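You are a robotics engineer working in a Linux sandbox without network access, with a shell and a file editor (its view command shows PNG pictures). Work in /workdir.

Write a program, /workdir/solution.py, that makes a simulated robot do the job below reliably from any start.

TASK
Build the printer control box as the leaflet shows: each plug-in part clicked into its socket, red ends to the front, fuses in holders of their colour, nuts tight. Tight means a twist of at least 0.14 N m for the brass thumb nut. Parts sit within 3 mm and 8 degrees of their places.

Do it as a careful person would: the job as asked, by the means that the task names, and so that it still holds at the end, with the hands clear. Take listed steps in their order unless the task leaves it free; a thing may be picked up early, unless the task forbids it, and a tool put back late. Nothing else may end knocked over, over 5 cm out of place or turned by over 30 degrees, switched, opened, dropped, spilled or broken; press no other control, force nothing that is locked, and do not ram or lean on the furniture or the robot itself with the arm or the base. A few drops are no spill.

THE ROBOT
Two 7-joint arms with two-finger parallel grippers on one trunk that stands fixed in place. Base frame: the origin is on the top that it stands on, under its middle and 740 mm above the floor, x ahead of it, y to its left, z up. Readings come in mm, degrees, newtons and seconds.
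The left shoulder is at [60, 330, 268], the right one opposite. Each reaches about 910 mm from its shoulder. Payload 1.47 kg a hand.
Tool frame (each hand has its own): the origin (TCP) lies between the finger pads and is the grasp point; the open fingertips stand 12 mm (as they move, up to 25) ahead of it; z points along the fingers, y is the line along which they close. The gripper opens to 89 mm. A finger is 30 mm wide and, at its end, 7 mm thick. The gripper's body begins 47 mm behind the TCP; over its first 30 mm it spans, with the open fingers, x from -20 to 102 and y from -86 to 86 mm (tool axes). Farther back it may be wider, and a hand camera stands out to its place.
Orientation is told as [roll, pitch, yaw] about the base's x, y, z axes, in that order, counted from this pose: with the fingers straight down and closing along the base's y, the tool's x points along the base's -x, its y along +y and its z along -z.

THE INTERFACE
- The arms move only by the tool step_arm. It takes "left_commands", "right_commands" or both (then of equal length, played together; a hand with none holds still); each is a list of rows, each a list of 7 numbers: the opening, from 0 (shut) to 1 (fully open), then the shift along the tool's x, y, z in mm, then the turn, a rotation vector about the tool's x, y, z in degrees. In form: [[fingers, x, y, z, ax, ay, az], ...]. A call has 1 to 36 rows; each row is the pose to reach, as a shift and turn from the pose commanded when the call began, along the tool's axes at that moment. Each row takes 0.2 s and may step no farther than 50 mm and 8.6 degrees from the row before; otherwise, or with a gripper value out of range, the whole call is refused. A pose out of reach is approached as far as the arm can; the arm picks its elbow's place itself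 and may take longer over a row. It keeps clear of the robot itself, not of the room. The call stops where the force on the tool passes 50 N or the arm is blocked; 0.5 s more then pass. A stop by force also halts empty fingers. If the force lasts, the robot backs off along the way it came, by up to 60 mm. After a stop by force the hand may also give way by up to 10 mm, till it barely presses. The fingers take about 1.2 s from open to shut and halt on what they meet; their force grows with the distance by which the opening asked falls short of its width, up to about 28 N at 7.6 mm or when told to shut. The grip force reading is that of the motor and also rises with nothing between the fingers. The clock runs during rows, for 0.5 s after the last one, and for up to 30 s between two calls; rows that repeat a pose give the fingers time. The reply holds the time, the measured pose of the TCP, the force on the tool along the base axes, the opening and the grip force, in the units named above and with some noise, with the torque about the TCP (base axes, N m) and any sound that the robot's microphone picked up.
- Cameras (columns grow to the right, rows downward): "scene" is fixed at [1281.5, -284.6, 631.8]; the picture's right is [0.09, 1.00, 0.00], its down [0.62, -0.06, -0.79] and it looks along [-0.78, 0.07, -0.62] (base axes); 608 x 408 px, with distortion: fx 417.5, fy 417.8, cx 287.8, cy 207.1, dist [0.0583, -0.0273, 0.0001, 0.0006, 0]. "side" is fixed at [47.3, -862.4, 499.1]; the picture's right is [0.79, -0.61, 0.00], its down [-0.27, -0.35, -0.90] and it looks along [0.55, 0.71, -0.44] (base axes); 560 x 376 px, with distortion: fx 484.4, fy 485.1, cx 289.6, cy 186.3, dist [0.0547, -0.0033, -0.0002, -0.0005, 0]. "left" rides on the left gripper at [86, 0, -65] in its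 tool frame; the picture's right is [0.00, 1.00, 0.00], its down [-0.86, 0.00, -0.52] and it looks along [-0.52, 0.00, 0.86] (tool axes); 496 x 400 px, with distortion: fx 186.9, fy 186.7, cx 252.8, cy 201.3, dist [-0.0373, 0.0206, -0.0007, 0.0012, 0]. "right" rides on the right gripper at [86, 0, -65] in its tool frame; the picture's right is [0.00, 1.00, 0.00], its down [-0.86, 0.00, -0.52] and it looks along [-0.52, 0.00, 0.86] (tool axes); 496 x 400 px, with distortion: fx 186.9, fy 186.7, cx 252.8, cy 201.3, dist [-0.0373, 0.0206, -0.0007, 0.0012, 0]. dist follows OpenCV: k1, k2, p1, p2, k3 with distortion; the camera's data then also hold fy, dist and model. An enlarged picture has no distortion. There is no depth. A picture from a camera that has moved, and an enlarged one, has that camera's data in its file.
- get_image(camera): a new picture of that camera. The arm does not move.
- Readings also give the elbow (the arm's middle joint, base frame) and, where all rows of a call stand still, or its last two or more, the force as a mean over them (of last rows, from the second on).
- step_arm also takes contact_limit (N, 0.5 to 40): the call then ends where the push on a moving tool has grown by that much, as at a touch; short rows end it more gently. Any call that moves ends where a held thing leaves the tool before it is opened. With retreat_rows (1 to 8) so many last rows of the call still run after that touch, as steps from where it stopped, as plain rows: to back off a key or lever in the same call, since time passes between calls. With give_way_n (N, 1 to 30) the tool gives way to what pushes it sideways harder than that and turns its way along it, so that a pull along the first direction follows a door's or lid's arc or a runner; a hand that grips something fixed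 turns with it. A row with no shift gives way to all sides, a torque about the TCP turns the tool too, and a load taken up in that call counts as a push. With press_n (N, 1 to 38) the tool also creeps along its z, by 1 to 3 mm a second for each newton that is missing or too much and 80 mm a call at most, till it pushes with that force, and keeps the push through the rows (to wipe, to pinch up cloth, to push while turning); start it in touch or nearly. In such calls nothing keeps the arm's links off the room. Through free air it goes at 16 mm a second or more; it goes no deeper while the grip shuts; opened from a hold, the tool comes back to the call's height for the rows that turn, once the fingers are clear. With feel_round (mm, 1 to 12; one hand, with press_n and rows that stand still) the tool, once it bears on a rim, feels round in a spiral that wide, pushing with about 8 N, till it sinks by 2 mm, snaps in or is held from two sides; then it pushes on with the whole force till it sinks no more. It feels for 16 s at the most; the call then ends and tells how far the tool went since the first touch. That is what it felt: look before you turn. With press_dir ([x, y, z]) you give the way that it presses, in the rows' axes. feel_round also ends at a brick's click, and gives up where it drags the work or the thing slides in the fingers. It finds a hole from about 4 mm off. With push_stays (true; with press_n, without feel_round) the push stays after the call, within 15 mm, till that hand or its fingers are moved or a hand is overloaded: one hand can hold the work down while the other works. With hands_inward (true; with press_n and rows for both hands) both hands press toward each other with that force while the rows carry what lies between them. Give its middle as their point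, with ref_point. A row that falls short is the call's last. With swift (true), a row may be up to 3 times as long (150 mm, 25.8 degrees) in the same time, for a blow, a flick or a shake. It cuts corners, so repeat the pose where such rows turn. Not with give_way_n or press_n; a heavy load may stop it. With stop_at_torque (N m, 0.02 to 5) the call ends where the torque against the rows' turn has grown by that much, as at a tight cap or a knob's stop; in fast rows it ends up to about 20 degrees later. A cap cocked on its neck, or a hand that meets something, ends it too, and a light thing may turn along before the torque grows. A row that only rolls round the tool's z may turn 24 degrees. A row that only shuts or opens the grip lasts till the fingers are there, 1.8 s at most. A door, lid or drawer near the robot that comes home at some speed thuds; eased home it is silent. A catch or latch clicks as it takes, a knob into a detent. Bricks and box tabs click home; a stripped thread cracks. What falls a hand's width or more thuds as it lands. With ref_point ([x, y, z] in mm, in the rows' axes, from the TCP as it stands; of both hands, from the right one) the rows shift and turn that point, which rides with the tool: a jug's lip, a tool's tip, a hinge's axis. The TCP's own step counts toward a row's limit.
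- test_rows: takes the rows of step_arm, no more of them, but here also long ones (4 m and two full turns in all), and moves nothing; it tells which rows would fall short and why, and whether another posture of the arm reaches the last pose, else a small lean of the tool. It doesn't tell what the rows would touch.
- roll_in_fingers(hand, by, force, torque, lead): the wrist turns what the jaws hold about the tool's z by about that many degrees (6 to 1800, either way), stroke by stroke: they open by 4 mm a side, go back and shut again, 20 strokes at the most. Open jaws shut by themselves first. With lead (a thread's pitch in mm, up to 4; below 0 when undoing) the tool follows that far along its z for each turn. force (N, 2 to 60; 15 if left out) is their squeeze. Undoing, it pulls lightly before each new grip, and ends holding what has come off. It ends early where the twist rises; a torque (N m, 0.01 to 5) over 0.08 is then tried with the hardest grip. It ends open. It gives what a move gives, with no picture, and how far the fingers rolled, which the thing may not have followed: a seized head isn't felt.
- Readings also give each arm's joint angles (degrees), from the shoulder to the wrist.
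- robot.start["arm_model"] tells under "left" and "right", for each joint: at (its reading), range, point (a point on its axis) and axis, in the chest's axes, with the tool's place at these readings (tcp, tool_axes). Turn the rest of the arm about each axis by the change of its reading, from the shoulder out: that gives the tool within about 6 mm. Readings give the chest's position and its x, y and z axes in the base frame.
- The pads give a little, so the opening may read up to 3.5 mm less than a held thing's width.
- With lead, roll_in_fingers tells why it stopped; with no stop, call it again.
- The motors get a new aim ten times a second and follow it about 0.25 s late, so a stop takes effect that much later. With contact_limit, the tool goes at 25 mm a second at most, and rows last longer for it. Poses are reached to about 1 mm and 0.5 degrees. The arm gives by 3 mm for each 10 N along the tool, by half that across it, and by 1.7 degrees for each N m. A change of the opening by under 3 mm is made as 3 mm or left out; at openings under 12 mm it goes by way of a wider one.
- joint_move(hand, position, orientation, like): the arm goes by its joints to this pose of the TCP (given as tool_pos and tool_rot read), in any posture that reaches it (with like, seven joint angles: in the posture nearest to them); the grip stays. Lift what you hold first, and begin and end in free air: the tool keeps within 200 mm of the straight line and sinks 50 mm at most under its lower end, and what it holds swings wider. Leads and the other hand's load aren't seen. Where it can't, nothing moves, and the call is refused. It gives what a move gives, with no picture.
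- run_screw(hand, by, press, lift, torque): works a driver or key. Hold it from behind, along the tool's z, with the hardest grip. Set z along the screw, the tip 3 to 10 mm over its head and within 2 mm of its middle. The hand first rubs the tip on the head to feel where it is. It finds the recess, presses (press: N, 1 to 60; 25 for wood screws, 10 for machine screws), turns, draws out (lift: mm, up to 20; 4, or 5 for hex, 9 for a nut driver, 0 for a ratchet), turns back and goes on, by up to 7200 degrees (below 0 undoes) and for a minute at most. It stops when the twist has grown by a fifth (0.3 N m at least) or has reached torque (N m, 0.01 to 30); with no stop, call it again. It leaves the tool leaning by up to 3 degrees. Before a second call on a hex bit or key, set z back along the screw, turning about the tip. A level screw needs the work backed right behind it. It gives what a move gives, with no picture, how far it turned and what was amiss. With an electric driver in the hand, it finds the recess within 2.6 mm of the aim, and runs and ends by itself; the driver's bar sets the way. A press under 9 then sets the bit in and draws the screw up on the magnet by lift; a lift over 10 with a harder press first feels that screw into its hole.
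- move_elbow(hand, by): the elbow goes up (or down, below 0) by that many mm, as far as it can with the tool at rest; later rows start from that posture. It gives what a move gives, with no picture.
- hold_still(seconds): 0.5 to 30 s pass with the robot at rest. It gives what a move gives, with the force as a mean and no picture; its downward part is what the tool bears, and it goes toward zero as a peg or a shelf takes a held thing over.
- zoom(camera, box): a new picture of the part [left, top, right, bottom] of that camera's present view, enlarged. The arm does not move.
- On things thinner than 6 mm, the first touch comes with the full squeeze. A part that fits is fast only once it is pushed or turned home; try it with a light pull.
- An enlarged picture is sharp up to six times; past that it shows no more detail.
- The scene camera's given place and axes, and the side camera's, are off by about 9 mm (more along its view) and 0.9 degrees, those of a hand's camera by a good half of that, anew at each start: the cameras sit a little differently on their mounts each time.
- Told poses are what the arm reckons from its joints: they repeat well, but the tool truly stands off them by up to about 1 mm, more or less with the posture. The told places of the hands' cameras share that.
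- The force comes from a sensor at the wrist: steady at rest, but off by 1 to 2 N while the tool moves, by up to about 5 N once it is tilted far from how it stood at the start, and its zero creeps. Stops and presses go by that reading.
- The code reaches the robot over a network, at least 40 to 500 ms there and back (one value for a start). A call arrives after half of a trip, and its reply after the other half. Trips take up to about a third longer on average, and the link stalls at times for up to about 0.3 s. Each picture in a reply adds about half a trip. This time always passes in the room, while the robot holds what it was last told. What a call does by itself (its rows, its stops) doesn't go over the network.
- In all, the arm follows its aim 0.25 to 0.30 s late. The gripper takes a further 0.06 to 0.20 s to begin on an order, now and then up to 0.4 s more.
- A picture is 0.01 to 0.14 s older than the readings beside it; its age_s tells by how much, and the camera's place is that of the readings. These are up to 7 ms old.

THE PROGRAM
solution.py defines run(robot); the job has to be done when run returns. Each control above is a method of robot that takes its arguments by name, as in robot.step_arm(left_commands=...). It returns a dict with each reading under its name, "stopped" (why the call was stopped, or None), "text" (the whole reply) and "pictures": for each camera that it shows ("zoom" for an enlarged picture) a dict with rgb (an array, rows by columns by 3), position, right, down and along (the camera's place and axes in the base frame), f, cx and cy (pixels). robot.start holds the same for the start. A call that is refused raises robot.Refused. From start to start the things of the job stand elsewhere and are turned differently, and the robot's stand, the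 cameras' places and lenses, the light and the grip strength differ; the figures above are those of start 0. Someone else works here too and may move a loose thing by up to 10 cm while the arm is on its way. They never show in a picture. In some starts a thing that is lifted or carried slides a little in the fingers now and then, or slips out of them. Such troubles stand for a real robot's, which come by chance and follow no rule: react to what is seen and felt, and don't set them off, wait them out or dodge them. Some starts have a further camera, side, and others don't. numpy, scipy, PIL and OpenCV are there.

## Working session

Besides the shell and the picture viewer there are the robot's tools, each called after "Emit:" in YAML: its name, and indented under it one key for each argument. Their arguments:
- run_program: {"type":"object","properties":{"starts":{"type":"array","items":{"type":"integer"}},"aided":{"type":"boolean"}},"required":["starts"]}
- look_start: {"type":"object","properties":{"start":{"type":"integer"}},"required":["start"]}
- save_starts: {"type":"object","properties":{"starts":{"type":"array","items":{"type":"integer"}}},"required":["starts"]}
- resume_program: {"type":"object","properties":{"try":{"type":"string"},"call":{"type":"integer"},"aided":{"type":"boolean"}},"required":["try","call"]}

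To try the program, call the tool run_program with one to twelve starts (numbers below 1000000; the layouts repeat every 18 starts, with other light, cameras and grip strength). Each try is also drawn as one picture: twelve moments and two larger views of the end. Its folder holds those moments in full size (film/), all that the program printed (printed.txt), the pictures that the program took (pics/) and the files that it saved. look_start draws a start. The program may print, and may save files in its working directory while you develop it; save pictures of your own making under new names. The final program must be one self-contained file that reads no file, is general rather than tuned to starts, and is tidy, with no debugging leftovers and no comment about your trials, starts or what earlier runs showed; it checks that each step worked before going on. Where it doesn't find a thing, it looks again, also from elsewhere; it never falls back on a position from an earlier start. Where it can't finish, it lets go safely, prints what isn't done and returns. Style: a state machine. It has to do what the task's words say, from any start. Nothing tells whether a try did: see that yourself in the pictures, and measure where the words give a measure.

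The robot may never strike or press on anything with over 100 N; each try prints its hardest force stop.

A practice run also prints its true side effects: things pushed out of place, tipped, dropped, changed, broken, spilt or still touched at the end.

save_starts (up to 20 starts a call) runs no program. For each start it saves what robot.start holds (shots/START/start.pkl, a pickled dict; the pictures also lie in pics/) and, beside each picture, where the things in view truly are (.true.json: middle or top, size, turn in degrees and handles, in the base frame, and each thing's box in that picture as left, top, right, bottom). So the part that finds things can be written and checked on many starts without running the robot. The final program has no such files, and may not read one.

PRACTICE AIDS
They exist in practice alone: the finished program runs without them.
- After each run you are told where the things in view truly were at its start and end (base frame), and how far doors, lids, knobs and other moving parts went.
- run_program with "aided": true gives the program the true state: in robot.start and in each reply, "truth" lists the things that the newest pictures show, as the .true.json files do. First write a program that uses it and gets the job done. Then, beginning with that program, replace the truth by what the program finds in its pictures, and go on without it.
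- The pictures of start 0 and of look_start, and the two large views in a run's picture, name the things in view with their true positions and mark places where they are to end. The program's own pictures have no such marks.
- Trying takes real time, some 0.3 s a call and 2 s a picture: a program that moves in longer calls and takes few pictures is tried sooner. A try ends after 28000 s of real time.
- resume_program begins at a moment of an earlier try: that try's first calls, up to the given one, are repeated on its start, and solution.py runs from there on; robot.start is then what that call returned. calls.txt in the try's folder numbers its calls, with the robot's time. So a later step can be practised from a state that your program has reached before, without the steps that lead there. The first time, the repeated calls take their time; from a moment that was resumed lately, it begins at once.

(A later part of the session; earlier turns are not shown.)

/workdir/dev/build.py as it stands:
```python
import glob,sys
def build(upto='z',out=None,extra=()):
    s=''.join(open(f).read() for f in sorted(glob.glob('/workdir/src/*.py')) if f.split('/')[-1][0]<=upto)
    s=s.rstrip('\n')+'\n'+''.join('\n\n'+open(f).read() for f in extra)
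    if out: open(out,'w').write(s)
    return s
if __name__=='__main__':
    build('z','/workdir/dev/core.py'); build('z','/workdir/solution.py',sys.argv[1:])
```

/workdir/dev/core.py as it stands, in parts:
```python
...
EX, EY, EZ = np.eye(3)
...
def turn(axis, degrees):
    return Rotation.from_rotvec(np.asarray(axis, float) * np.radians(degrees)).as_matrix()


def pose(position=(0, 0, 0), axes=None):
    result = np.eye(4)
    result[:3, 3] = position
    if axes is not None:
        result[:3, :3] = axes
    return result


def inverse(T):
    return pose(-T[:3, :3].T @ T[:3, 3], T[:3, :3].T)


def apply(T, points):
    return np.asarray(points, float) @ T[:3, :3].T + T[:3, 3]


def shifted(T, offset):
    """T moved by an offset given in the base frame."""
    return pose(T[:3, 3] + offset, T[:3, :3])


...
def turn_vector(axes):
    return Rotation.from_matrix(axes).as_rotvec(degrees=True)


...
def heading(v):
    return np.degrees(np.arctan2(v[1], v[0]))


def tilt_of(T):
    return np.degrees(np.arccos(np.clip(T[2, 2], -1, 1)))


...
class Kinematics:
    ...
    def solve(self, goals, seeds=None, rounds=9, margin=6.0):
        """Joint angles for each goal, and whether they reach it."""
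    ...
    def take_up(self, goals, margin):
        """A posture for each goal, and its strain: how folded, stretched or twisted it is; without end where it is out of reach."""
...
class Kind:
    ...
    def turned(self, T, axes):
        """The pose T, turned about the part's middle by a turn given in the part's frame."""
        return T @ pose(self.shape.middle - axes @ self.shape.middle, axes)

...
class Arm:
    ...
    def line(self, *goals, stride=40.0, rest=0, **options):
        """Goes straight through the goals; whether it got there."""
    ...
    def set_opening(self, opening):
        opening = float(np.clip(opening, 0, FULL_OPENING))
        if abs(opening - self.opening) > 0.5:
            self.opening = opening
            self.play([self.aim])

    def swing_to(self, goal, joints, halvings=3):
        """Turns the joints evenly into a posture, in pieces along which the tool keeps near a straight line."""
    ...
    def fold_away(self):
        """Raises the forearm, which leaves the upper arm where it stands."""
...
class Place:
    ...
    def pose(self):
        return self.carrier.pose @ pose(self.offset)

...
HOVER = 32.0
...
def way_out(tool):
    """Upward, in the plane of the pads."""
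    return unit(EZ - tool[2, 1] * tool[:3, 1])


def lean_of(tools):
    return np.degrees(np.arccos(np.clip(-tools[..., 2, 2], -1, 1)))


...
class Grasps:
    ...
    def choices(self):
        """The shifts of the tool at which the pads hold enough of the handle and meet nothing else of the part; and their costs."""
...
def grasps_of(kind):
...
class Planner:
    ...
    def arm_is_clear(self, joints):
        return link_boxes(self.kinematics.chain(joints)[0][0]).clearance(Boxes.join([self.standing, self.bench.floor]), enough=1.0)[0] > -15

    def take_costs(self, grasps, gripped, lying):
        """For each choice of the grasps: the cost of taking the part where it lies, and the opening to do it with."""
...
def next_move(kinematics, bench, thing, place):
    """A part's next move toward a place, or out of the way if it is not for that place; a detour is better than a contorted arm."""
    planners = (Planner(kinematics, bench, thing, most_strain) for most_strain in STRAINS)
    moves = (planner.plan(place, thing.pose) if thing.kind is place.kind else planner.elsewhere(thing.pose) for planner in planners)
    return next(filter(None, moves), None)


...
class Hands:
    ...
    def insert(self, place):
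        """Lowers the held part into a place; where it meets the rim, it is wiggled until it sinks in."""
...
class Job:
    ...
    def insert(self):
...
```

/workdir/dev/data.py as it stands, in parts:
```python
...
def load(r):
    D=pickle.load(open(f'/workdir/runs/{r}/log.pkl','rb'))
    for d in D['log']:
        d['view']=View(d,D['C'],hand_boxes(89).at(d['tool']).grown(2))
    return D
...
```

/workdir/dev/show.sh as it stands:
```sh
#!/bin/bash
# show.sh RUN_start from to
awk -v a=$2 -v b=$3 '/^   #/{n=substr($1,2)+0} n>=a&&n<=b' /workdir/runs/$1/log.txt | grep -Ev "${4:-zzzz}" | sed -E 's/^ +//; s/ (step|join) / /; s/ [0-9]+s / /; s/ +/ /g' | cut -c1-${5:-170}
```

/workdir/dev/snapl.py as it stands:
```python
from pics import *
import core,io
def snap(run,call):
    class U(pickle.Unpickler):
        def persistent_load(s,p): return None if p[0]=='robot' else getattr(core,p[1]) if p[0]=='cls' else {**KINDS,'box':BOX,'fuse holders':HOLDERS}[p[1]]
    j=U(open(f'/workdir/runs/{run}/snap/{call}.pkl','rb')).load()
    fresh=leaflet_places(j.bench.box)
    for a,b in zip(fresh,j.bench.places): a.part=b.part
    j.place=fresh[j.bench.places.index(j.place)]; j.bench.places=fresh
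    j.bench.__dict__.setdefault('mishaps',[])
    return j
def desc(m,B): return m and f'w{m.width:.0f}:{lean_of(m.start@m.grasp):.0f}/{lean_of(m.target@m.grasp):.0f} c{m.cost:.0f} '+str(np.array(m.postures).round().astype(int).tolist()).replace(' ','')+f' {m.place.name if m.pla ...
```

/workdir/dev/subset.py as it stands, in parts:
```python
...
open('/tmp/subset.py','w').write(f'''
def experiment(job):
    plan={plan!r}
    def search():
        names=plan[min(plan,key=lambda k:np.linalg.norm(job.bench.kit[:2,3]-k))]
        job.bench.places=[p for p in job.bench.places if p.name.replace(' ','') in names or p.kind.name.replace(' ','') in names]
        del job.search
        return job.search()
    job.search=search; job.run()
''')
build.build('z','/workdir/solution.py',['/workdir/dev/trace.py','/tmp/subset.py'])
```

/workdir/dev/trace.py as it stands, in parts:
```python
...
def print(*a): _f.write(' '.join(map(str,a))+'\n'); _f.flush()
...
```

```bash
cd /workdir && python3 dev/build.py dev/trace.py && dev/show.sh 025_start181 531 760 '^   (#|pic)|study_hold' 150 | head -50; echo; dev/show.sh 025_start187 391 700 '^   (#|pic)|study_hold' 150 | head -60
```

```text
inspect 0.91 (-20.8 -108.8 9.8) t99 y-92 err(-0.2 -0.1 0.2) tt100
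plan w16 open26 4/5 c3.1 -> (-20.0 -108.9 8.0) t90 y-91
refind True 1.03 d(0.0 0.0 0.1)(0.0 -0.1 0.0) (-20.9 -108.9 9.8) t99 y-92 err(-0.3 -0.1 0.2) tt100
inspect 0.81 (-20.9 -108.9 9.8) t99 y-92 err(-0.3 -0.1 0.2) tt100
wifi: the part has been moved often and is not fitted yet
== relay call 556 t 848 cpu 107
inspect 1.02 (307.5 -110.2 7.8) t90 y-62 err(-0.0 0.3 -0.3) tt90
plan w19 open29 30/60 c6.3 -> (101.4 -108.6 0.0) t0 y-151
refind True 0.86 d(0.2 -0.1 1.9)(0.1 -0.1 -0.0) (305.9 -111.3 7.8) t90 y-62 err(-1.7 -0.8 -0.4) tt90
inspect 0.93 (100.9 -107.8 0.4) t0 y-151 err(-0.5 0.4 0.2) tt0
plan w19 open29 0/0 c1.3 -> relay
refind True 0.96 d(0.1 -0.1 -0.0)(-0.1 0.0 0.1) (100.7 -107.7 0.4) t0 y-151 err(-0.6 0.5 0.2) tt0
refind_host 0.57 d(0.2 0.4 0.1)(-0.0 0.0 -0.1) (0.3 -0.3 10.5) t0 y-0 err(-0.0 0.3 0.1) tt0
insert True calls 5 off(-0.2 -0.6 1.3)
refind True 0.94 d(-0.2 0.1 0.4)(-0.5 -0.7 0.4) (44.5 -3.5 12.5) t1 y-180 err(-0.7 0.0 0.3) tt0
== wifi call 620 t 950 cpu 112
inspect 0.87 (-21.2 -108.8 9.7) t99 y-91 err(-0.6 -0.1 0.2) tt100
plan w16 open26 4/5 c3.1 -> (-20.0 -108.9 8.0) t90 y-91
refind True 1.03 d(-0.0 -0.0 -0.2)(0.0 -0.2 0.1) (-21.0 -108.8 9.7) t99 y-91 err(-0.4 -0.0 0.2) tt100
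inspect 0.78 (-21.5 -108.6 9.9) t99 y-90 err(0.0 0.1 0.3) tt100
wifi: the part has been moved often and is not fitted yet
== wifi call 648 t 991 cpu 115
inspect 0.87 (-21.5 -108.9 9.7) t99 y-90 err(0.1 -0.1 0.1) tt100
plan w16 open26 4/5 c3.1 -> (-20.0 -108.9 8.0) t90 y-91
refind True 1.04 d(-0.0 0.1 0.5)(-0.0 -0.1 0.0) (-22.0 -108.8 9.7) t99 y-90 err(-0.4 -0.1 0.1) tt100
inspect 0.79 (-21.1 -108.8 9.7) t99 y-91 err(-0.5 -0.2 0.1) tt100
wifi: the part has been moved often and is not fitted yet
== wifi call 673 t 1030 cpu 119
inspect 0.87 (-21.4 -108.7 9.7) t99 y-90 err(-0.8 -0.1 0.1) tt100
plan w16 open26 4/5 c3.1 -> (-20.0 -108.9 8.0) t90 y-91
refind True 1.00 d(0.4 -0.0 -0.1)(0.0 -0.2 0.1) (-21.3 -109.1 9.7) t99 y-91 err(-0.7 -0.4 0.1) tt100
inspect 0.78 (-20.3 -109.0 10.4) t99 y-91 err(0.1 0.7 0.8) tt100
wifi: the part has been moved often and is not fitted yet
== wifi call 698 t 1070 cpu 122
inspect 0.88 (-20.8 -109.0 9.5) t99 y-91 err(-0.4 0.7 -0.0) tt100
plan w16 open26 4/5 c3.1 -> (-20.0 -108.9 8.0) t90 y-91
refind True 1.05 d(0.4 -0.0 -0.0)(-0.0 -0.1 0.0) (-20.8 -109.4 9.5) t99 y-91 err(-0.4 0.3 -0.0) tt100
inspect 0.80 (-20.7 -108.8 9.6) t99 y-91 err(-0.3 0.8 -0.0) tt100
wifi: the part has been moved often and is not fitted yet
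== wifi call 723 t 1109 cpu 125
inspect 0.88 (-20.9 -108.7 9.7) t99 y-90 err(-0.5 0.8 0.2) tt100
plan w16 open26 4/5 c3.1 -> (-20.0 -108.9 8.0) t90 y-91
refind True 1.03 d(0.5 -0.0 -0.1)(0.1 -0.1 0.0) (-20.9 -109.2 9.7) t99 y-90 err(-0.5 0.4 0.2) tt100
inspect 0.79 (-21.2 -109.0 9.8) t99 y-91 err(0.4 -0.2 0.2) tt100
wifi: the part has been moved often and is not fitted yet
== wifi call 748 t 1149 cpu 128
inspect 0.88 (-21.3 -108.7 9.8) t99 y-90 err(0.2 0.1 0.3) tt100
plan w16 open26 4/5 c3.1 -> (-20.0 -108.9 8.0) t90 y-91
refind True 1.01 d(0.5 -0.1 -0.4)(0.0 -0.2 0.1) (-20.9 -109.2 9.8) t99 y-91 err(0.7 -0.4 0.3) tt100

inspect 0.95 (166.6 19.6 8.4) t94 y-126 err(0.3 -0.1 -0.2) tt95
plan w13 open23 1/5 c2.1 -> (167.3 20.1 7.5) t90 y81
refind True 1.03 d(-0.0 -0.2 -0.2)(-0.6 -0.0 0.0) (166.9 19.6 8.4) t94 y-126 err(0.5 0.0 -0.2) tt95
inspect 1.04 (166.9 20.4 8.9) t94 y-127 err(0.4 0.9 0.4) tt95
driver 4: the part has been moved often and is not fitted yet
== driver 4 call 416 t 640 cpu 84
inspect 0.83 (-382.4 -32.1 0.4) t106 y157 err(0.6 -0.4 0.0) tt106
plan w13 open20 35/35 c17.4 -> (-18.9 145.5 10.3) t90 y114
REFUSED joint_move was refused: it found no way there; nothing moved [ 54. -21.8 1.8 163.7 -2.5 76. -3.2] [ 51. -24. -0. 172. -1. 67. -1.]
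REFUSED joint_move was refused: it found no way there; nothing moved [ 52.6 -22.8 0.7 167.7 -1.9 71.6 -2.4] [ 51. -24. -0. 172. -1. 67. -1.]
REFUSED joint_move was refused: it found no way there; nothing moved [ 52. -23.1 0.4 169.6 -1.7 69.4 -1.6] [ 51. -24. -0. 172. -1. 67. -1.]
REFUSED joint_move was refused: it found no way there; nothing moved [ 52. -23.1 0.4 169.6 -1.7 69.4 -1.6] [ 52. -23. 0. 171. -2. 68. -1.]
REFUSED joint_move was refused: it found no way there; nothing moved [ 52. -23.1 0.5 169.6 -1.7 69.4 -1.6] [ 51. -24. -0. 172. -1. 67. -1.]
refind True 0.90 d(-0.0 0.1 -0.2)(-0.0 -0.3 -0.1) (-382.3 -31.9 0.4) t106 y157 err(0.8 -0.3 0.0) tt106
driver 4: the fingers met something 20 mm above their grasp
== driver 4 call 432 t 664 cpu 88
inspect 0.83 (-382.3 -32.1 0.7) t106 y156 err(0.6 -0.3 0.2) tt106
plan w13 open30 35/35 c19.4 -> (-18.9 145.5 10.3) t90 y114
REFUSED joint_move was refused: it found no way there; nothing moved [ 72.9 -26.2 0.5 166.9 -10.3 76.3 -10.9] [ 38. -25. 0. 172. 6. 67. 6.]
REFUSED joint_move was refused: it found no way there; nothing moved [ 54. -25.5 1.7 169.5 -1.4 71.9 -3.2] [ 38. -25. 0. 172. 6. 67. 6.]
REFUSED joint_move was refused: it found no way there; nothing moved [ 54. -25.5 1.7 169.5 -1.4 71.9 -3.2] [ 46. -25. 1. 171. 2. 69. 1.]
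REFUSED joint_move was refused: it found no way there; nothing moved [ 54. -25.5 1.7 169.5 -1.4 71.9 -3.2] [ 50. -25. 1. 170. 0. 71. -1.]
driver 4: joint_move was refused: it found no way there; nothing moved
== driver 4 call 440 t 680 cpu 93
inspect 0.87 (167.1 20.7 7.9) t92 y-132 err(0.6 1.2 -0.2) tt95
plan w13 open23 2/0 c2.0 -> (167.3 20.1 7.5) t90 y81
refind True 0.93 d(0.0 -0.6 1.1)(0.0 -0.0 -0.0) (166.9 19.4 7.9) t92 y-131 err(0.4 -0.1 -0.2) tt95
inspect 0.98 (167.1 20.1 8.7) t94 y-128 err(0.8 -0.4 0.2) tt95
plan w13 open23 4/0 c2.1 -> (167.3 20.1 7.5) t90 y81
refind True 0.99 d(-0.0 -0.3 -0.0)(-0.6 -0.0 -0.1) (167.3 19.9 8.7) t94 y-127 err(0.9 -0.4 0.2) tt95
inspect 0.90 (166.8 20.0 9.1) t94 y-126 err(-0.6 0.2 0.5) tt95
plan w13 open23 4/0 c2.0 -> (167.3 20.1 7.5) t90 y81
refind True 0.99 d(-0.0 -0.6 -0.5)(-0.4 -0.0 -0.0) (167.6 20.1 9.1) t94 y-126 err(0.1 0.3 0.5) tt95
inspect 1.02 (167.2 20.0 8.4) t94 y-129 err(-0.2 0.2 -0.1) tt95
driver 4: the part has been moved often and is not fitted yet
== driver 4 call 510 t 792 cpu 106
inspect 1.00 (166.8 20.1 8.7) t94 y-124 err(-0.5 0.2 0.1) tt95
plan w13 open23 1/5 c2.1 -> (167.3 20.1 7.5) t90 y81
refind True 1.01 d(-0.0 -0.4 -0.4)(-0.6 -0.1 0.1) (167.4 20.1 8.7) t94 y-125 err(-0.0 0.3 0.1) tt95
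inspect 1.00 (167.1 19.9 8.7) t94 y-128 err(0.7 0.3 0.2) tt95
driver 4: the part has been moved often and is not fitted yet
== driver 4 call 535 t 832 cpu 111
inspect 0.81 (-382.4 -32.2 0.3) t106 y156 err(0.5 -0.5 -0.2) tt106
plan w22 open38 65/65 c26.8 -> (192.0 101.8 10.3) t90 y94
REFUSED joint_move was refused: it found no way there; nothing moved [ 62.6 -23.8 1.7 165.1 -6.1 76.2 -7.7] [ -30. 15. 33. 154. 11. 77. -169.]
REFUSED joint_move was refused: it found no way there; nothing moved [ 62.6 -23.8 1.7 165.1 -6.1 76.2 -7.7] [ 16. -5. 17. 159. 2. 76. -88.]
REFUSED joint_move was refused: it found no way there; nothing moved [ 62.6 -23.8 1.7 165.1 -6.1 76.2 -7.7] [ 39. -14. 9. 162. -2. 76. -48.]
REFUSED joint_move was refused: it found no way there; nothing moved [ 62.6 -23.8 1.7 165.1 -6.1 76.2 -7.7] [ 51. -19. 6. 164. -4. 76. -28.]
REFUSED joint_move was refused: it found no way there; nothing moved [ 60.8 -19.6 -4.1 163.8 -6.6 76.5 -23.1] [ 39. -14. 9. 162. -2. 76. -48.]
driver 4: joint_move was refused: it found no way there; nothing moved
== driver 4 call 544 t 849 cpu 116
REFUSED joint_move was refused: it found no way there; nothing moved [ 60.9 -19.7 -3.9 163.8 -6.5 76.6 -23. ] [ 19. -28. 0. 168. 12. 76. 13.]
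REFUSED joint_move was refused: it found no way there; nothing moved [ 60.9 -19.7 -3.9 163.8 -6.5 76.6 -23. ] [ 40. -24. -2. 166. 3. 76. -5.]
REFUSED joint_move was refused: it found no way there; nothing moved [ 51. -21.8 -3.4 164.9 -1.9 76.7 -14.1] [ 40. -24. -2. 166. 3. 76. -5.]
REFUSED joint_move was refused: it found no way there; nothing moved [ 47.7 -22.8 -5. 165.4 -0.2 76.7 -8.8] [ 40. -24. -2. 166. 3. 76. -5.]
REFUSED joint_move was refused: it found no way there; nothing moved [ 45.5 -23.5 -6. 165.8 0.9 76.5 -5.3] [ 19. -28. 0. 168. 12. 76. 13.]
REFUSED joint_move was refused: it found no way there; nothing moved [ 45.5 -23.5 -6. 165.8 0.9 76.5 -5.3] [ 32. -26. -3. 167. 7. 76. 4.]
REFUSED joint_move was refused: it found no way there; nothing moved [ 45.5 -23.5 -6. 165.8 0.9 76.5 -5.3] [ 39. -25. -4. 166. 4. 76. -1.]
inspect 0.82 (-382.0 -31.8 0.8) t106 y156 err(0.8 -0.1 0.3) tt106
plan w13 open23 35/35 c20.2 -> (-18.9 145.5 10.3) t90 y114
```

```bash
cd /workdir && dev/show.sh 025_start187 416 440 'zzzz' 260 | grep -v REFUSED| head -40; cat > dev/t1.py <<'E'
from snapl import *
j=snap('025_start187',416); k=j.arm.kinematics; print(k.limits.T, k.shoulder, j.thing.middle, k.points.round())
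E
dev/py t1.py
```

```text
#417 go_to_any/travel (161.4 13.2 121.6) F(-0.5 0.2 -0.5) w88.8 
#418 travel/swing_to (-347.2 -39.9 121.1) F(0.0 -0.1 -0.7) w88.8 
#419 go_to_any/travel (-351.2 -44.1 108.9) F(-0.2 0.0 -0.4) w88.8 
#420 travel/swing_to (-354.0 -40.8 97.4) F(-0.1 0.0 -0.4) w88.8 
pic 123 close_views
#422 travel/swing_to (-382.1 -26.5 93.1) F(-0.4 -0.1 -0.5) w88.8 
pic 124 close_views
inspect 0.83 (-382.4 -32.1 0.4) t106 y157 err(0.6 -0.4 0.0) tt106
plan w13 open20 35/35 c17.4 -> (-18.9 145.5 10.3) t90 y114
#424 reach/set_opening (-381.9 -26.6 93.1) F(-0.4 -0.1 -0.5) w19.2 
#425 swing_to/swing_to (-384.4 -37.2 76.2) F(-0.5 -0.2 -0.5) w19.2 
#426 swing_to/swing_to (-387.0 -43.4 67.7) F(-0.6 -0.2 -0.4) w19.2 
#427 swing_to/swing_to (-386.9 -43.2 67.8) F(-0.7 -0.2 -0.5) w19.2 
#428 swing_to/swing_to (-386.9 -43.2 67.8) F(-0.6 -0.2 -0.5) w19.2 
pic 125 refind
refind True 0.90 d(-0.0 0.1 -0.2)(-0.0 -0.3 -0.1) (-382.3 -31.9 0.4) t106 y157 err(0.8 -0.3 0.0) tt106
#430 grip/approach c3.5 (-386.6 -42.8 47.8) F(-0.4 -0.2 -0.4) w19.2 
#431 grip/approach c3.5 (-386.7 -42.7 47.9) F(-0.3 -0.1 -0.4) w19.2 
driver 4: the fingers met something 20 mm above their grasp
#432 recover/rise (-386.5 -43.1 67.6) F(-0.7 -0.1 -0.5) w19.2 
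== driver 4 call 432 t 664 cpu 88
#433 travel/swing_to (-354.5 -42.5 97.7) F(-0.2 -0.1 -0.3) w19.2 
#434 go_to_any/set_opening (-354.6 -42.6 97.5) F(-0.3 -0.1 -0.3) w88.8 
pic 126 close_views
#436 travel/swing_to (-389.5 -28.2 94.2) F(-0.4 -0.1 -0.3) w88.8 
pic 127 close_views
inspect 0.83 (-382.3 -32.1 0.7) t106 y156 err(0.6 -0.3 0.2) tt106
plan w13 open30 35/35 c19.4 -> (-18.9 145.5 10.3) t90 y114
#438 reach/set_opening (-389.5 -28.3 94.3) F(-0.4 0.0 -0.5) w30.1 
#439 swing_to/swing_to (-392.0 -42.7 75.6) F(-0.5 0.2 -0.6) w30.1 
#440 swing_to/swing_to (-391.6 -42.6 75.3) F(-0.5 -0.1 -0.5) w30.1 
driver 4: joint_move was refused: it found no way there; nothing moved
== driver 4 call 440 t 680 cpu 93
[[-175. -116. -175.   -3. -175.  -95. -175.]
 [ 175.  118.  175.  181.  175.  178.  175.]] [  59.83 -330.11  268.1 ] [ 130.41 -248.83   -0.14] [[  60. -330.  268.]
 [  60. -330.  268.]
 [  60. -330.  561.]
 [ 112. -330.  561.]
 [  35. -330.  904.]
 [  35. -330.  904.]
 [ -41. -330. 1001.]]
```

```bash
cd /workdir && ls runs/025_start187/ runs/025_start187/film; dev/show.sh 025_start187 544 1000 '^   (#|pic)|study_hold|REFUSED|refind' 110 | grep -v '^inspect' | head -30
```

```text
runs/025_start187/:
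calls.txt
film
film.png
log.txt
pics
pics.pkl
printed.txt
snap
solution.py

runs/025_start187/film:
00_0s.png
01_41s.png
02_104s.png
03_133s.png
04_186s.png
05_258s.png
06_363s.png
07_503s.png
08_691s.png
09_811s.png
10_948s.png
11_1076s.png
driver 4: joint_move was refused: it found no way there; nothing moved
== driver 4 call 544 t 849 cpu 116
plan w13 open23 35/35 c20.2 -> (-18.9 145.5 10.3) t90 y114
driver 4: joint_move was refused: it found no way there; nothing moved
== driver 4 call 557 t 874 cpu 125
plan w13 open23 4/0 c2.1 -> (167.3 20.1 7.5) t90 y81
plan w13 open23 4/0 c2.1 -> (167.3 20.1 7.5) t90 y81
plan w13 open23 1/5 c2.1 -> (167.3 20.1 7.5) t90 y81
driver 4: the part has been moved often and is not fitted yet
== driver 4 call 627 t 986 cpu 139
plan w13 open23 4/0 c2.1 -> (167.3 20.1 7.5) t90 y81
driver 4: the part has been moved often and is not fitted yet
== driver 4 call 652 t 1027 cpu 144
plan w13 open30 35/35 c22.4 -> (-18.9 145.5 10.3) t90 y114
-8.000e-01] [ 38. -25. 0. 172. 6. 67. 6.]
-8.000e-01] [ 44. -24. 0. 170. 3. 69. 2.]
-8.000e-01] [ 48. -24. 0. 170. 1. 71. 1.]
driver 4: joint_move was refused: it found no way there; nothing moved
== driver 4 call 662 t 1050 cpu 154
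plan w22 open38 35/35 c23.4 -> (-58.9 -104.5 10.3) t90 y114
driver 4: joint_move was refused: it found no way there; nothing moved
Not done: driver 4, driver 5, relay, wifi, terminal 1, terminal 2, terminal 3, yellow fuse, red fuse, grommet 
END 1076.3 cpu 166.277566908
```

```bash
cd /workdir && sed -n 428,434p runs/025_start187/calls.txt | cut -c1-300; grep -rn "test_rows" --include=*.py dev | head; cat > dev/t1.py <<'E'
from snapl import *
j=snap('025_start187',416); k=j.arm.kinematics; B=j.bench; th=j.thing
P=Planner(k,B,th); out=[]
for g in grasps_of(th.kind):
    tool=th.pose@g.tool
    if lean_of(tool)>78 or not len(g.choices[0]): continue
    c,o=P.take_costs(g,th.pose,th.pose)
    if c.min()==np.inf: continue
    tool=th.pose@shifted(g.tool,g.choices[0][c.argmin()])
    q,s=k.take_up([tool],9.0)
    if s[0]==np.inf: continue
    q2,ok=k.solve([shifted(tool,HOVER*way_out(tool))],q[0])
    print(f'w{g.handle.width:.0f} o{o[c.argmin()]:.0f} lean{lean_of(tool):.0f} z{tool[:3,2].round(2)} x{tool[:3,0].round(2)} c{c.min():.1f} s{s[0]:.1f}',q[0].round().astype(int),q2[0,3].round(),ok,P.arm_is_clear(q[0]))
    out.append((tool,o[c.argmin()],q[0]))
pickle.dump(out,open('/tmp/cands.pkl','wb'))
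E
dev/py t1.py
```

```text
428 658.7 s step_arm
429 658.8 s zoom
430 661.0 s step_arm
431 662.2 s step_arm
432 664.4 s step_arm
433 667.1 s joint_move
434 668.9 s step_arm
```

View /workdir/runs/025_start187/film/08_691s.png

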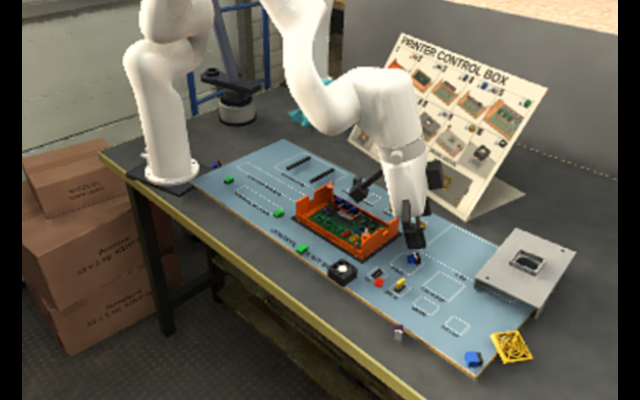

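```bash
cd /workdir && cat > dev/t1.py <<'E'
from snapl import *
j=snap('025_start187',416); k=j.arm.kinematics; B=j.bench; th=j.thing
print(tilt_of(th.pose), apply(B.to_kit,th.pose[:3,3]))
j2=snap('025_start187',432); th=j2.thing; B=j2.bench
print(tilt_of(th.pose), apply(B.to_kit,th.pose[:3,3]), th.pose.round(2))
P=Planner(k,B,th); out=[]
for g in grasps_of(th.kind):
    tool=th.pose@g.tool
    if lean_of(tool)>78 or not len(g.choices[0]): continue
    c,o=P.take_costs(g,th.pose,th.pose)
    if c.min()==np.inf: continue
    tool=th.pose@shifted(g.tool,g.choices[0][c.argmin()])
    q,s=k.take_up([tool],9.0)
    if s[0]==np.inf: continue
    q2,ok=k.solve([shifted(tool,HOVER*way_out(tool))],q[0])
    print(f'w{g.handle.width:.0f} o{o[c.argmin()]:.0f} lean{lean_of(tool):.0f} z{tool[:3,2].round(2)} x{tool[:3,0].round(2)} c{c.min():.1f} s{s[0]:.1f}',q[0].round().astype(int),q2[0,3].round(),ok,P.arm_is_clear(q[0]))
    out.append((tool,o[c.argmin()],q[0]))
pickle.dump(out,open('/tmp/cands.pkl','wb'))
print(desc(next_move(k,B,th,j2.place),B))
E
dev/py t1.py
```

```text
108.05804033711048 [-381.93  -30.27   -0.32]
90.03452173744537 [-382.19  -31.56   -2.52] [[  -0.81    0.     -0.59  136.08]
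 [   0.59    0.     -0.81 -241.68]
 [  -0.     -1.     -0.      0.73]
 [   0.      0.      0.      1.  ]]
w22 o26 lean50 z[-0.62  0.45 -0.64] x[-0.52  0.38  0.77] c8.9 s21.3 [  62   -8  -71  171   18   58 -166] 172.0 [ True] True
w22 o26 lean55 z[-0.66  0.48 -0.57] x[-0.46  0.34  0.82] c6.9 s18.0 [ -78   10   66  167   16   60 -166] 168.0 [ True] True
w22 o32 lean60 z[-0.7   0.51 -0.5 ] x[-0.4   0.3   0.87] c5.9 s10.0 [ -61   15   47  163   13   62 -166] 164.0 [ True] True
w13:35/35 c19 [[39,-9,0,170,6,54,4],[18,49,0,77,5,89,7]] [-19. 145.  10.] t90
```

```bash
cd /workdir && cat > dev/t1.py <<'E'
from snapl import *
j=snap('025_start187',416); k=j.arm.kinematics; B=j.bench; th=j.thing
print(heading(B.kit[:3,0]), B.kit[:3,3], th.pose.round(2), th.middle, apply(B.to_kit,th.middle), apply(B.to_kit,th.corners).min(0),apply(B.to_kit,th.corners).max(0))
P=Planner(k,B,th); out=[]
for yaw in (0,-12,12,-24,24,-36,36):
  T=th.kind.turned(th.pose,th.pose[:3,:3].T@turn(EZ,yaw)@th.pose[:3,:3])
  for g in grasps_of(th.kind):
    tool=T@g.tool
    if lean_of(tool)>78 or not len(g.choices[0]): continue
    q,s=k.take_up([tool],9.0)
    if s[0]>15: continue
    c,o=P.take_costs(g,T,th.pose)
    if c.min()==np.inf: continue
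    tool=T@shifted(g.tool,g.choices[0][c.argmin()])
    q,s=k.take_up([tool],9.0)
    q2,ok=k.solve([shifted(tool,HOVER*way_out(tool))],q[0])
    print(yaw,f'w{g.handle.width:.0f} o{o[c.argmin()]:.0f} lean{lean_of(tool):.0f} z{tool[:3,2].round(2)} x{tool[:3,0].round(2)} c{c.min():.1f} s{s[0]:.1f}',q[0].round().astype(int),q2[0,3].round(),ok,P.arm_is_clear(q[0]))
    out.append((tool,o[c.argmin()],q[0]))
pickle.dump(out,open('/tmp/cands.pkl','wb'))
E
dev/py t1.py; dev/py pics.py 025_start187 1 3 123 124 125
```

```text
-13.699512605340864 [ 514.87 -301.53    3.25] [[  -0.8     0.2    -0.57  136.64]
 [   0.6     0.24   -0.76 -240.49]
 [  -0.01   -0.95   -0.31    2.94]
 [   0.      0.      0.      1.  ]] [ 130.41 -248.83   -0.14] [-386.01  -39.85   -3.39] [-396.84  -53.63  -13.26] [-375.01  -25.66    9.78]
-24 w15 o28 lean57 z[-0.73 -0.41 -0.55] x[-0.48 -0.25  0.84] c9.1 s7.0 [  -8   19   41  152   -5   71 -166] 152.0 [ True] True
-24 w15 o28 lean62 z[-0.77 -0.43 -0.47] x[-0.42 -0.22  0.88] c9.1 s5.3 [   0   24   33  147   -5   75 -166] 148.0 [ True] True
-36 w15 o32 lean32 z[-0.5  -0.17 -0.85] x[ 0.81  0.24 -0.53] c8.4 s13.6 [-17 -30  62 172  38  65 -13] 171.0 [ True] True
-36 w15 o30 lean47 z[-0.7  -0.22 -0.68] x[-0.66 -0.19  0.73] c10.0 s22.6 [ -51   10   78  161    0   63 -166] 161.0 [ True] True
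-36 w15 o35 lean57 z[-0.8  -0.25 -0.55] x[-0.53 -0.15  0.84] c8.3 s6.8 [ -14   18   40  153   -1   70 -166] 154.0 [ True] True
-36 w15 o35 lean62 z[-0.84 -0.26 -0.47] x[-0.45 -0.13  0.88] c8.3 s5.2 [  -7   22   32  149   -1   73 -166] 150.0 [ True] True
```

View /tmp/o.png

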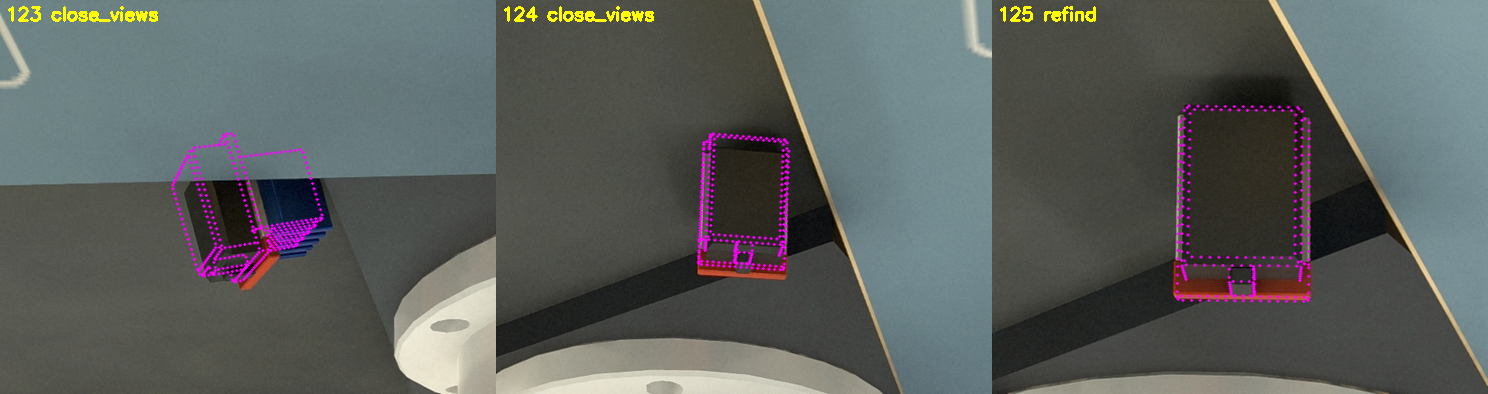

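```bash
cd /workdir && cat > dev/t1.py <<'E'
from snapl import *
j=snap('025_start187',416); k=j.arm.kinematics; B=j.bench; th=j.thing
out=pickle.load(open('/tmp/cands.pkl','rb'))[:2]
m=next_move(k,B,th,j.place); print(desc(m,B))
j2=snap('025_start187',432); m=j2.move
out.insert(0,(m.start@m.grasp,m.opening,m.postures[0]))
open('/workdir/dev/x_rows.py','w').write('C='+repr([(a.tolist(),float(b),c.tolist()) for a,b,c in out])+'''
def experiment(job):
    job.arm=arm=job.arms[1]; job.arms[0].fold_away()
    for T,o,q in C:
        T,q=np.array(T),np.array(q)
        arm.set_opening(o)
        far=shifted(T,(70,70,90)); qq,ok=arm.kinematics.solve([far],q,20,4.0)
        try: arm.swing_to(far,qq[0])
        except Setback as e: print(e)
        for goals in ([shifted(T,(0,0,h)) for h in (60,40,30,20,10,0,-10)],[shifted(T,(h,h,0)) for h in (40,30,20,10,0,-10,-20,-30)]):
            steps=[inverse(arm.aim)@g for g in goals]
            rows=[[float(v) for v in (o/89,*s[:3,3],*turn_vector(s[:3,:3]))] for s in steps]
            print(job.robot.test_rows(right_commands=rows)['text'][:1500])
            print(arm.kinematics.solve(goals,q,20,0.0)[0].round().astype(int).tolist())
        arm.line(shifted(arm.aim,(60,60,60)))
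''')
E
dev/py t1.py; python3 dev/build.py dev/trace.py dev/x_rows.py
```

```text
w13:35/35 c18 [[51,-8,0,169,-1,54,-1],[18,49,0,77,5,89,7]] [-19. 145.  10.] t90
```

Emit:
run_program:
  starts: [187]

```text
start 187: the program ran to its end; ended at 19 s after 15 calls; force stops 0; side effects: none; picture: runs/026_start187/film.png
truly, at the start (base frame, mm): green mainboard middle [340.0, -152.0, 23.0], turned -13.0 degrees; cable grommet middle [465.0, -149.0, 15.0], turned 178.0 degrees; cable grommet middle [586.0, -151.0, 15.0], turned -133.0 degrees; control box lid middle [854.0, -263.0, 25.0], turned -99.0 degrees; stepper driver middle [244.0, -380.0, 4.0], turned -104.0 degrees; stepper driver middle [129.0, -250.0, 1.0], turned 143.0 degrees; stepper driver middle [236.0, -170.0, 11.0], turned -42.0 degrees; stepper driver middle [365.0, -313.0, 11.0], turned -108.0 degrees; stepper driver middle [405.0, -266.0, 11.0], turned 78.0 degrees; terminal block middle [207.0, -299.0, 10.0], turned 178.0 degrees; terminal block middle [480.0, -416.0, 10.0], turned 170.0 degrees; terminal block middle [378.0, -345.0, 10.0], turned 163.0 degrees; red fuse middle [640.0, -416.0, 6.0], turned -170.0 degrees; yellow fuse middle [679.0, -408.0, 14.0], turned -13.0 degrees; wifi module middle [714.0, -498.0, 3.0], turned -65.0 degrees; blue relay middle [833.0, -492.0, 11.0], turned -56.0 degrees
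truly, at the end (base frame, mm): green mainboard middle [340.0, -152.0, 23.0], turned -13.0 degrees; cable grommet middle [465.0, -149.0, 15.0], turned 178.0 degrees; cable grommet middle [586.0, -151.0, 15.0], turned -133.0 degrees; control box lid middle [854.0, -263.0, 25.0], turned -99.0 degrees; stepper driver middle [244.0, -380.0, 4.0], turned -104.0 degrees; stepper driver middle [129.0, -250.0, 1.0], turned 143.0 degrees; stepper driver middle [236.0, -170.0, 11.0], turned -42.0 degrees; stepper driver middle [365.0, -313.0, 11.0], turned -108.0 degrees; stepper driver middle [405.0, -266.0, 11.0], turned 78.0 degrees; terminal block middle [207.0, -299.0, 10.0], turned 178.0 degrees; terminal block middle [480.0, -416.0, 10.0], turned 170.0 degrees; terminal block middle [378.0, -345.0, 10.0], turned 163.0 degrees; red fuse middle [640.0, -416.0, 6.0], turned -170.0 degrees; yellow fuse middle [679.0, -408.0, 14.0], turned -13.0 degrees; wifi module middle [714.0, -498.0, 3.0], turned -65.0 degrees; blue relay middle [833.0, -492.0, 11.0], turned -56.0 degrees
```

```bash
cd /workdir && grep -v '^   #' runs/026_start187/log.txt | cut -c1-900
```

```text
right hand would fall short: row 1, 2, 3, 4, 5, 6, 7 (row 1: the arm would meet the robot's body; short by 7.0 mm and 0.0 degrees; another posture of the arm reaches the last pose)
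[[51, -30, 0, 170, -1, 75, -1], [51, -26, 0, 171, -1, 70, -1], [51, -23, 0, 172, -1, 66, -1], [51, -20, 0, 172, -1, 63, -1], [51, -17, 0, 172, -2, 60, -1], [51, -14, 0, 172, -2, 57, -1], [51, -11, 0, 172, -2, 54, -1]]
right hand would fall short: row 6, 7, 8 (row 6: the arm would meet the robot's body; short by 10.0 mm and 0.0 degrees; no clear posture reaches the last pose from here)
[[50, -4, -1, 162, -3, 57, -2], [51, -6, -1, 164, -2, 57, -1], [51, -9, 0, 167, -2, 57, -1], [51, -12, 0, 170, -2, 57, -1], [51, -14, 0, 172, -2, 57, -1], [52, -18, 0, 175, -1, 58, -1], [52, -21, 0, 178, -1, 58, -1], [52, -25, 1, 181, 0, 60, -1]]
every row is in reach
[[-12, 2, 48, 152, 4, 83, -175], [-11, 8, 46, 152, 1, 79, -172], [-10, 11, 45, 152, 0, 77, -170], [-9, 13, 43, 152, -2, 75, -169], [-8, 16, 42, 152, -4, 73, -167], [-8, 19, 41, 152, -5, 71, -166], [-7, 22, 40, 151, -7, 70, -165]]
right hand would fall short: row 7, 8 (row 7: the arm would meet the robot's body; short by 15.0 mm and 0.0 degrees; no clear posture reaches the last pose from here)
[[-4, 27, 40, 140, -7, 76, -162], [-5, 25, 40, 143, -7, 75, -163], [-6, 23, 40, 146, -6, 74, -164], [-7, 21, 41, 149, -6, 72, -165], [-8, 19, 41, 152, -5, 71, -166], [-9, 17, 41, 154, -5, 70, -167], [-10, 15, 42, 157, -4, 69, -168], [-10, 13, 42, 160, -4, 68, -170]]
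every row is in reach
[[-4, 10, 39, 148, 2, 86, -172], [-3, 14, 37, 148, 0, 82, -170], [-2, 17, 36, 148, -2, 80, -169], [-2, 19, 35, 148, -3, 78, -168], [-1, 21, 34, 148, -4, 77, -167], [0, 24, 33, 147, -5, 75, -166], [0, 26, 32, 147, -6, 73, -165]]
right hand would fall short: row 7, 8 (row 7: the arm would meet the robot's body; short by 15.0 mm and 0.0 degrees; no clear posture reaches the last pose from here)
[[3, 30, 33, 136, -6, 80, -163], [2, 29, 33, 139, -5, 79, -164], [1, 27, 33, 142, -5, 78, -165], [0, 25, 33, 144, -5, 76, -165], [0, 24, 33, 147, -5, 75, -166], [-1, 22, 33, 150, -5, 74, -167], [-2, 20, 34, 153, -5, 72, -168], [-3, 19, 34, 155, -5, 71, -168]]
END 18.9 cpu 0.829911936
```

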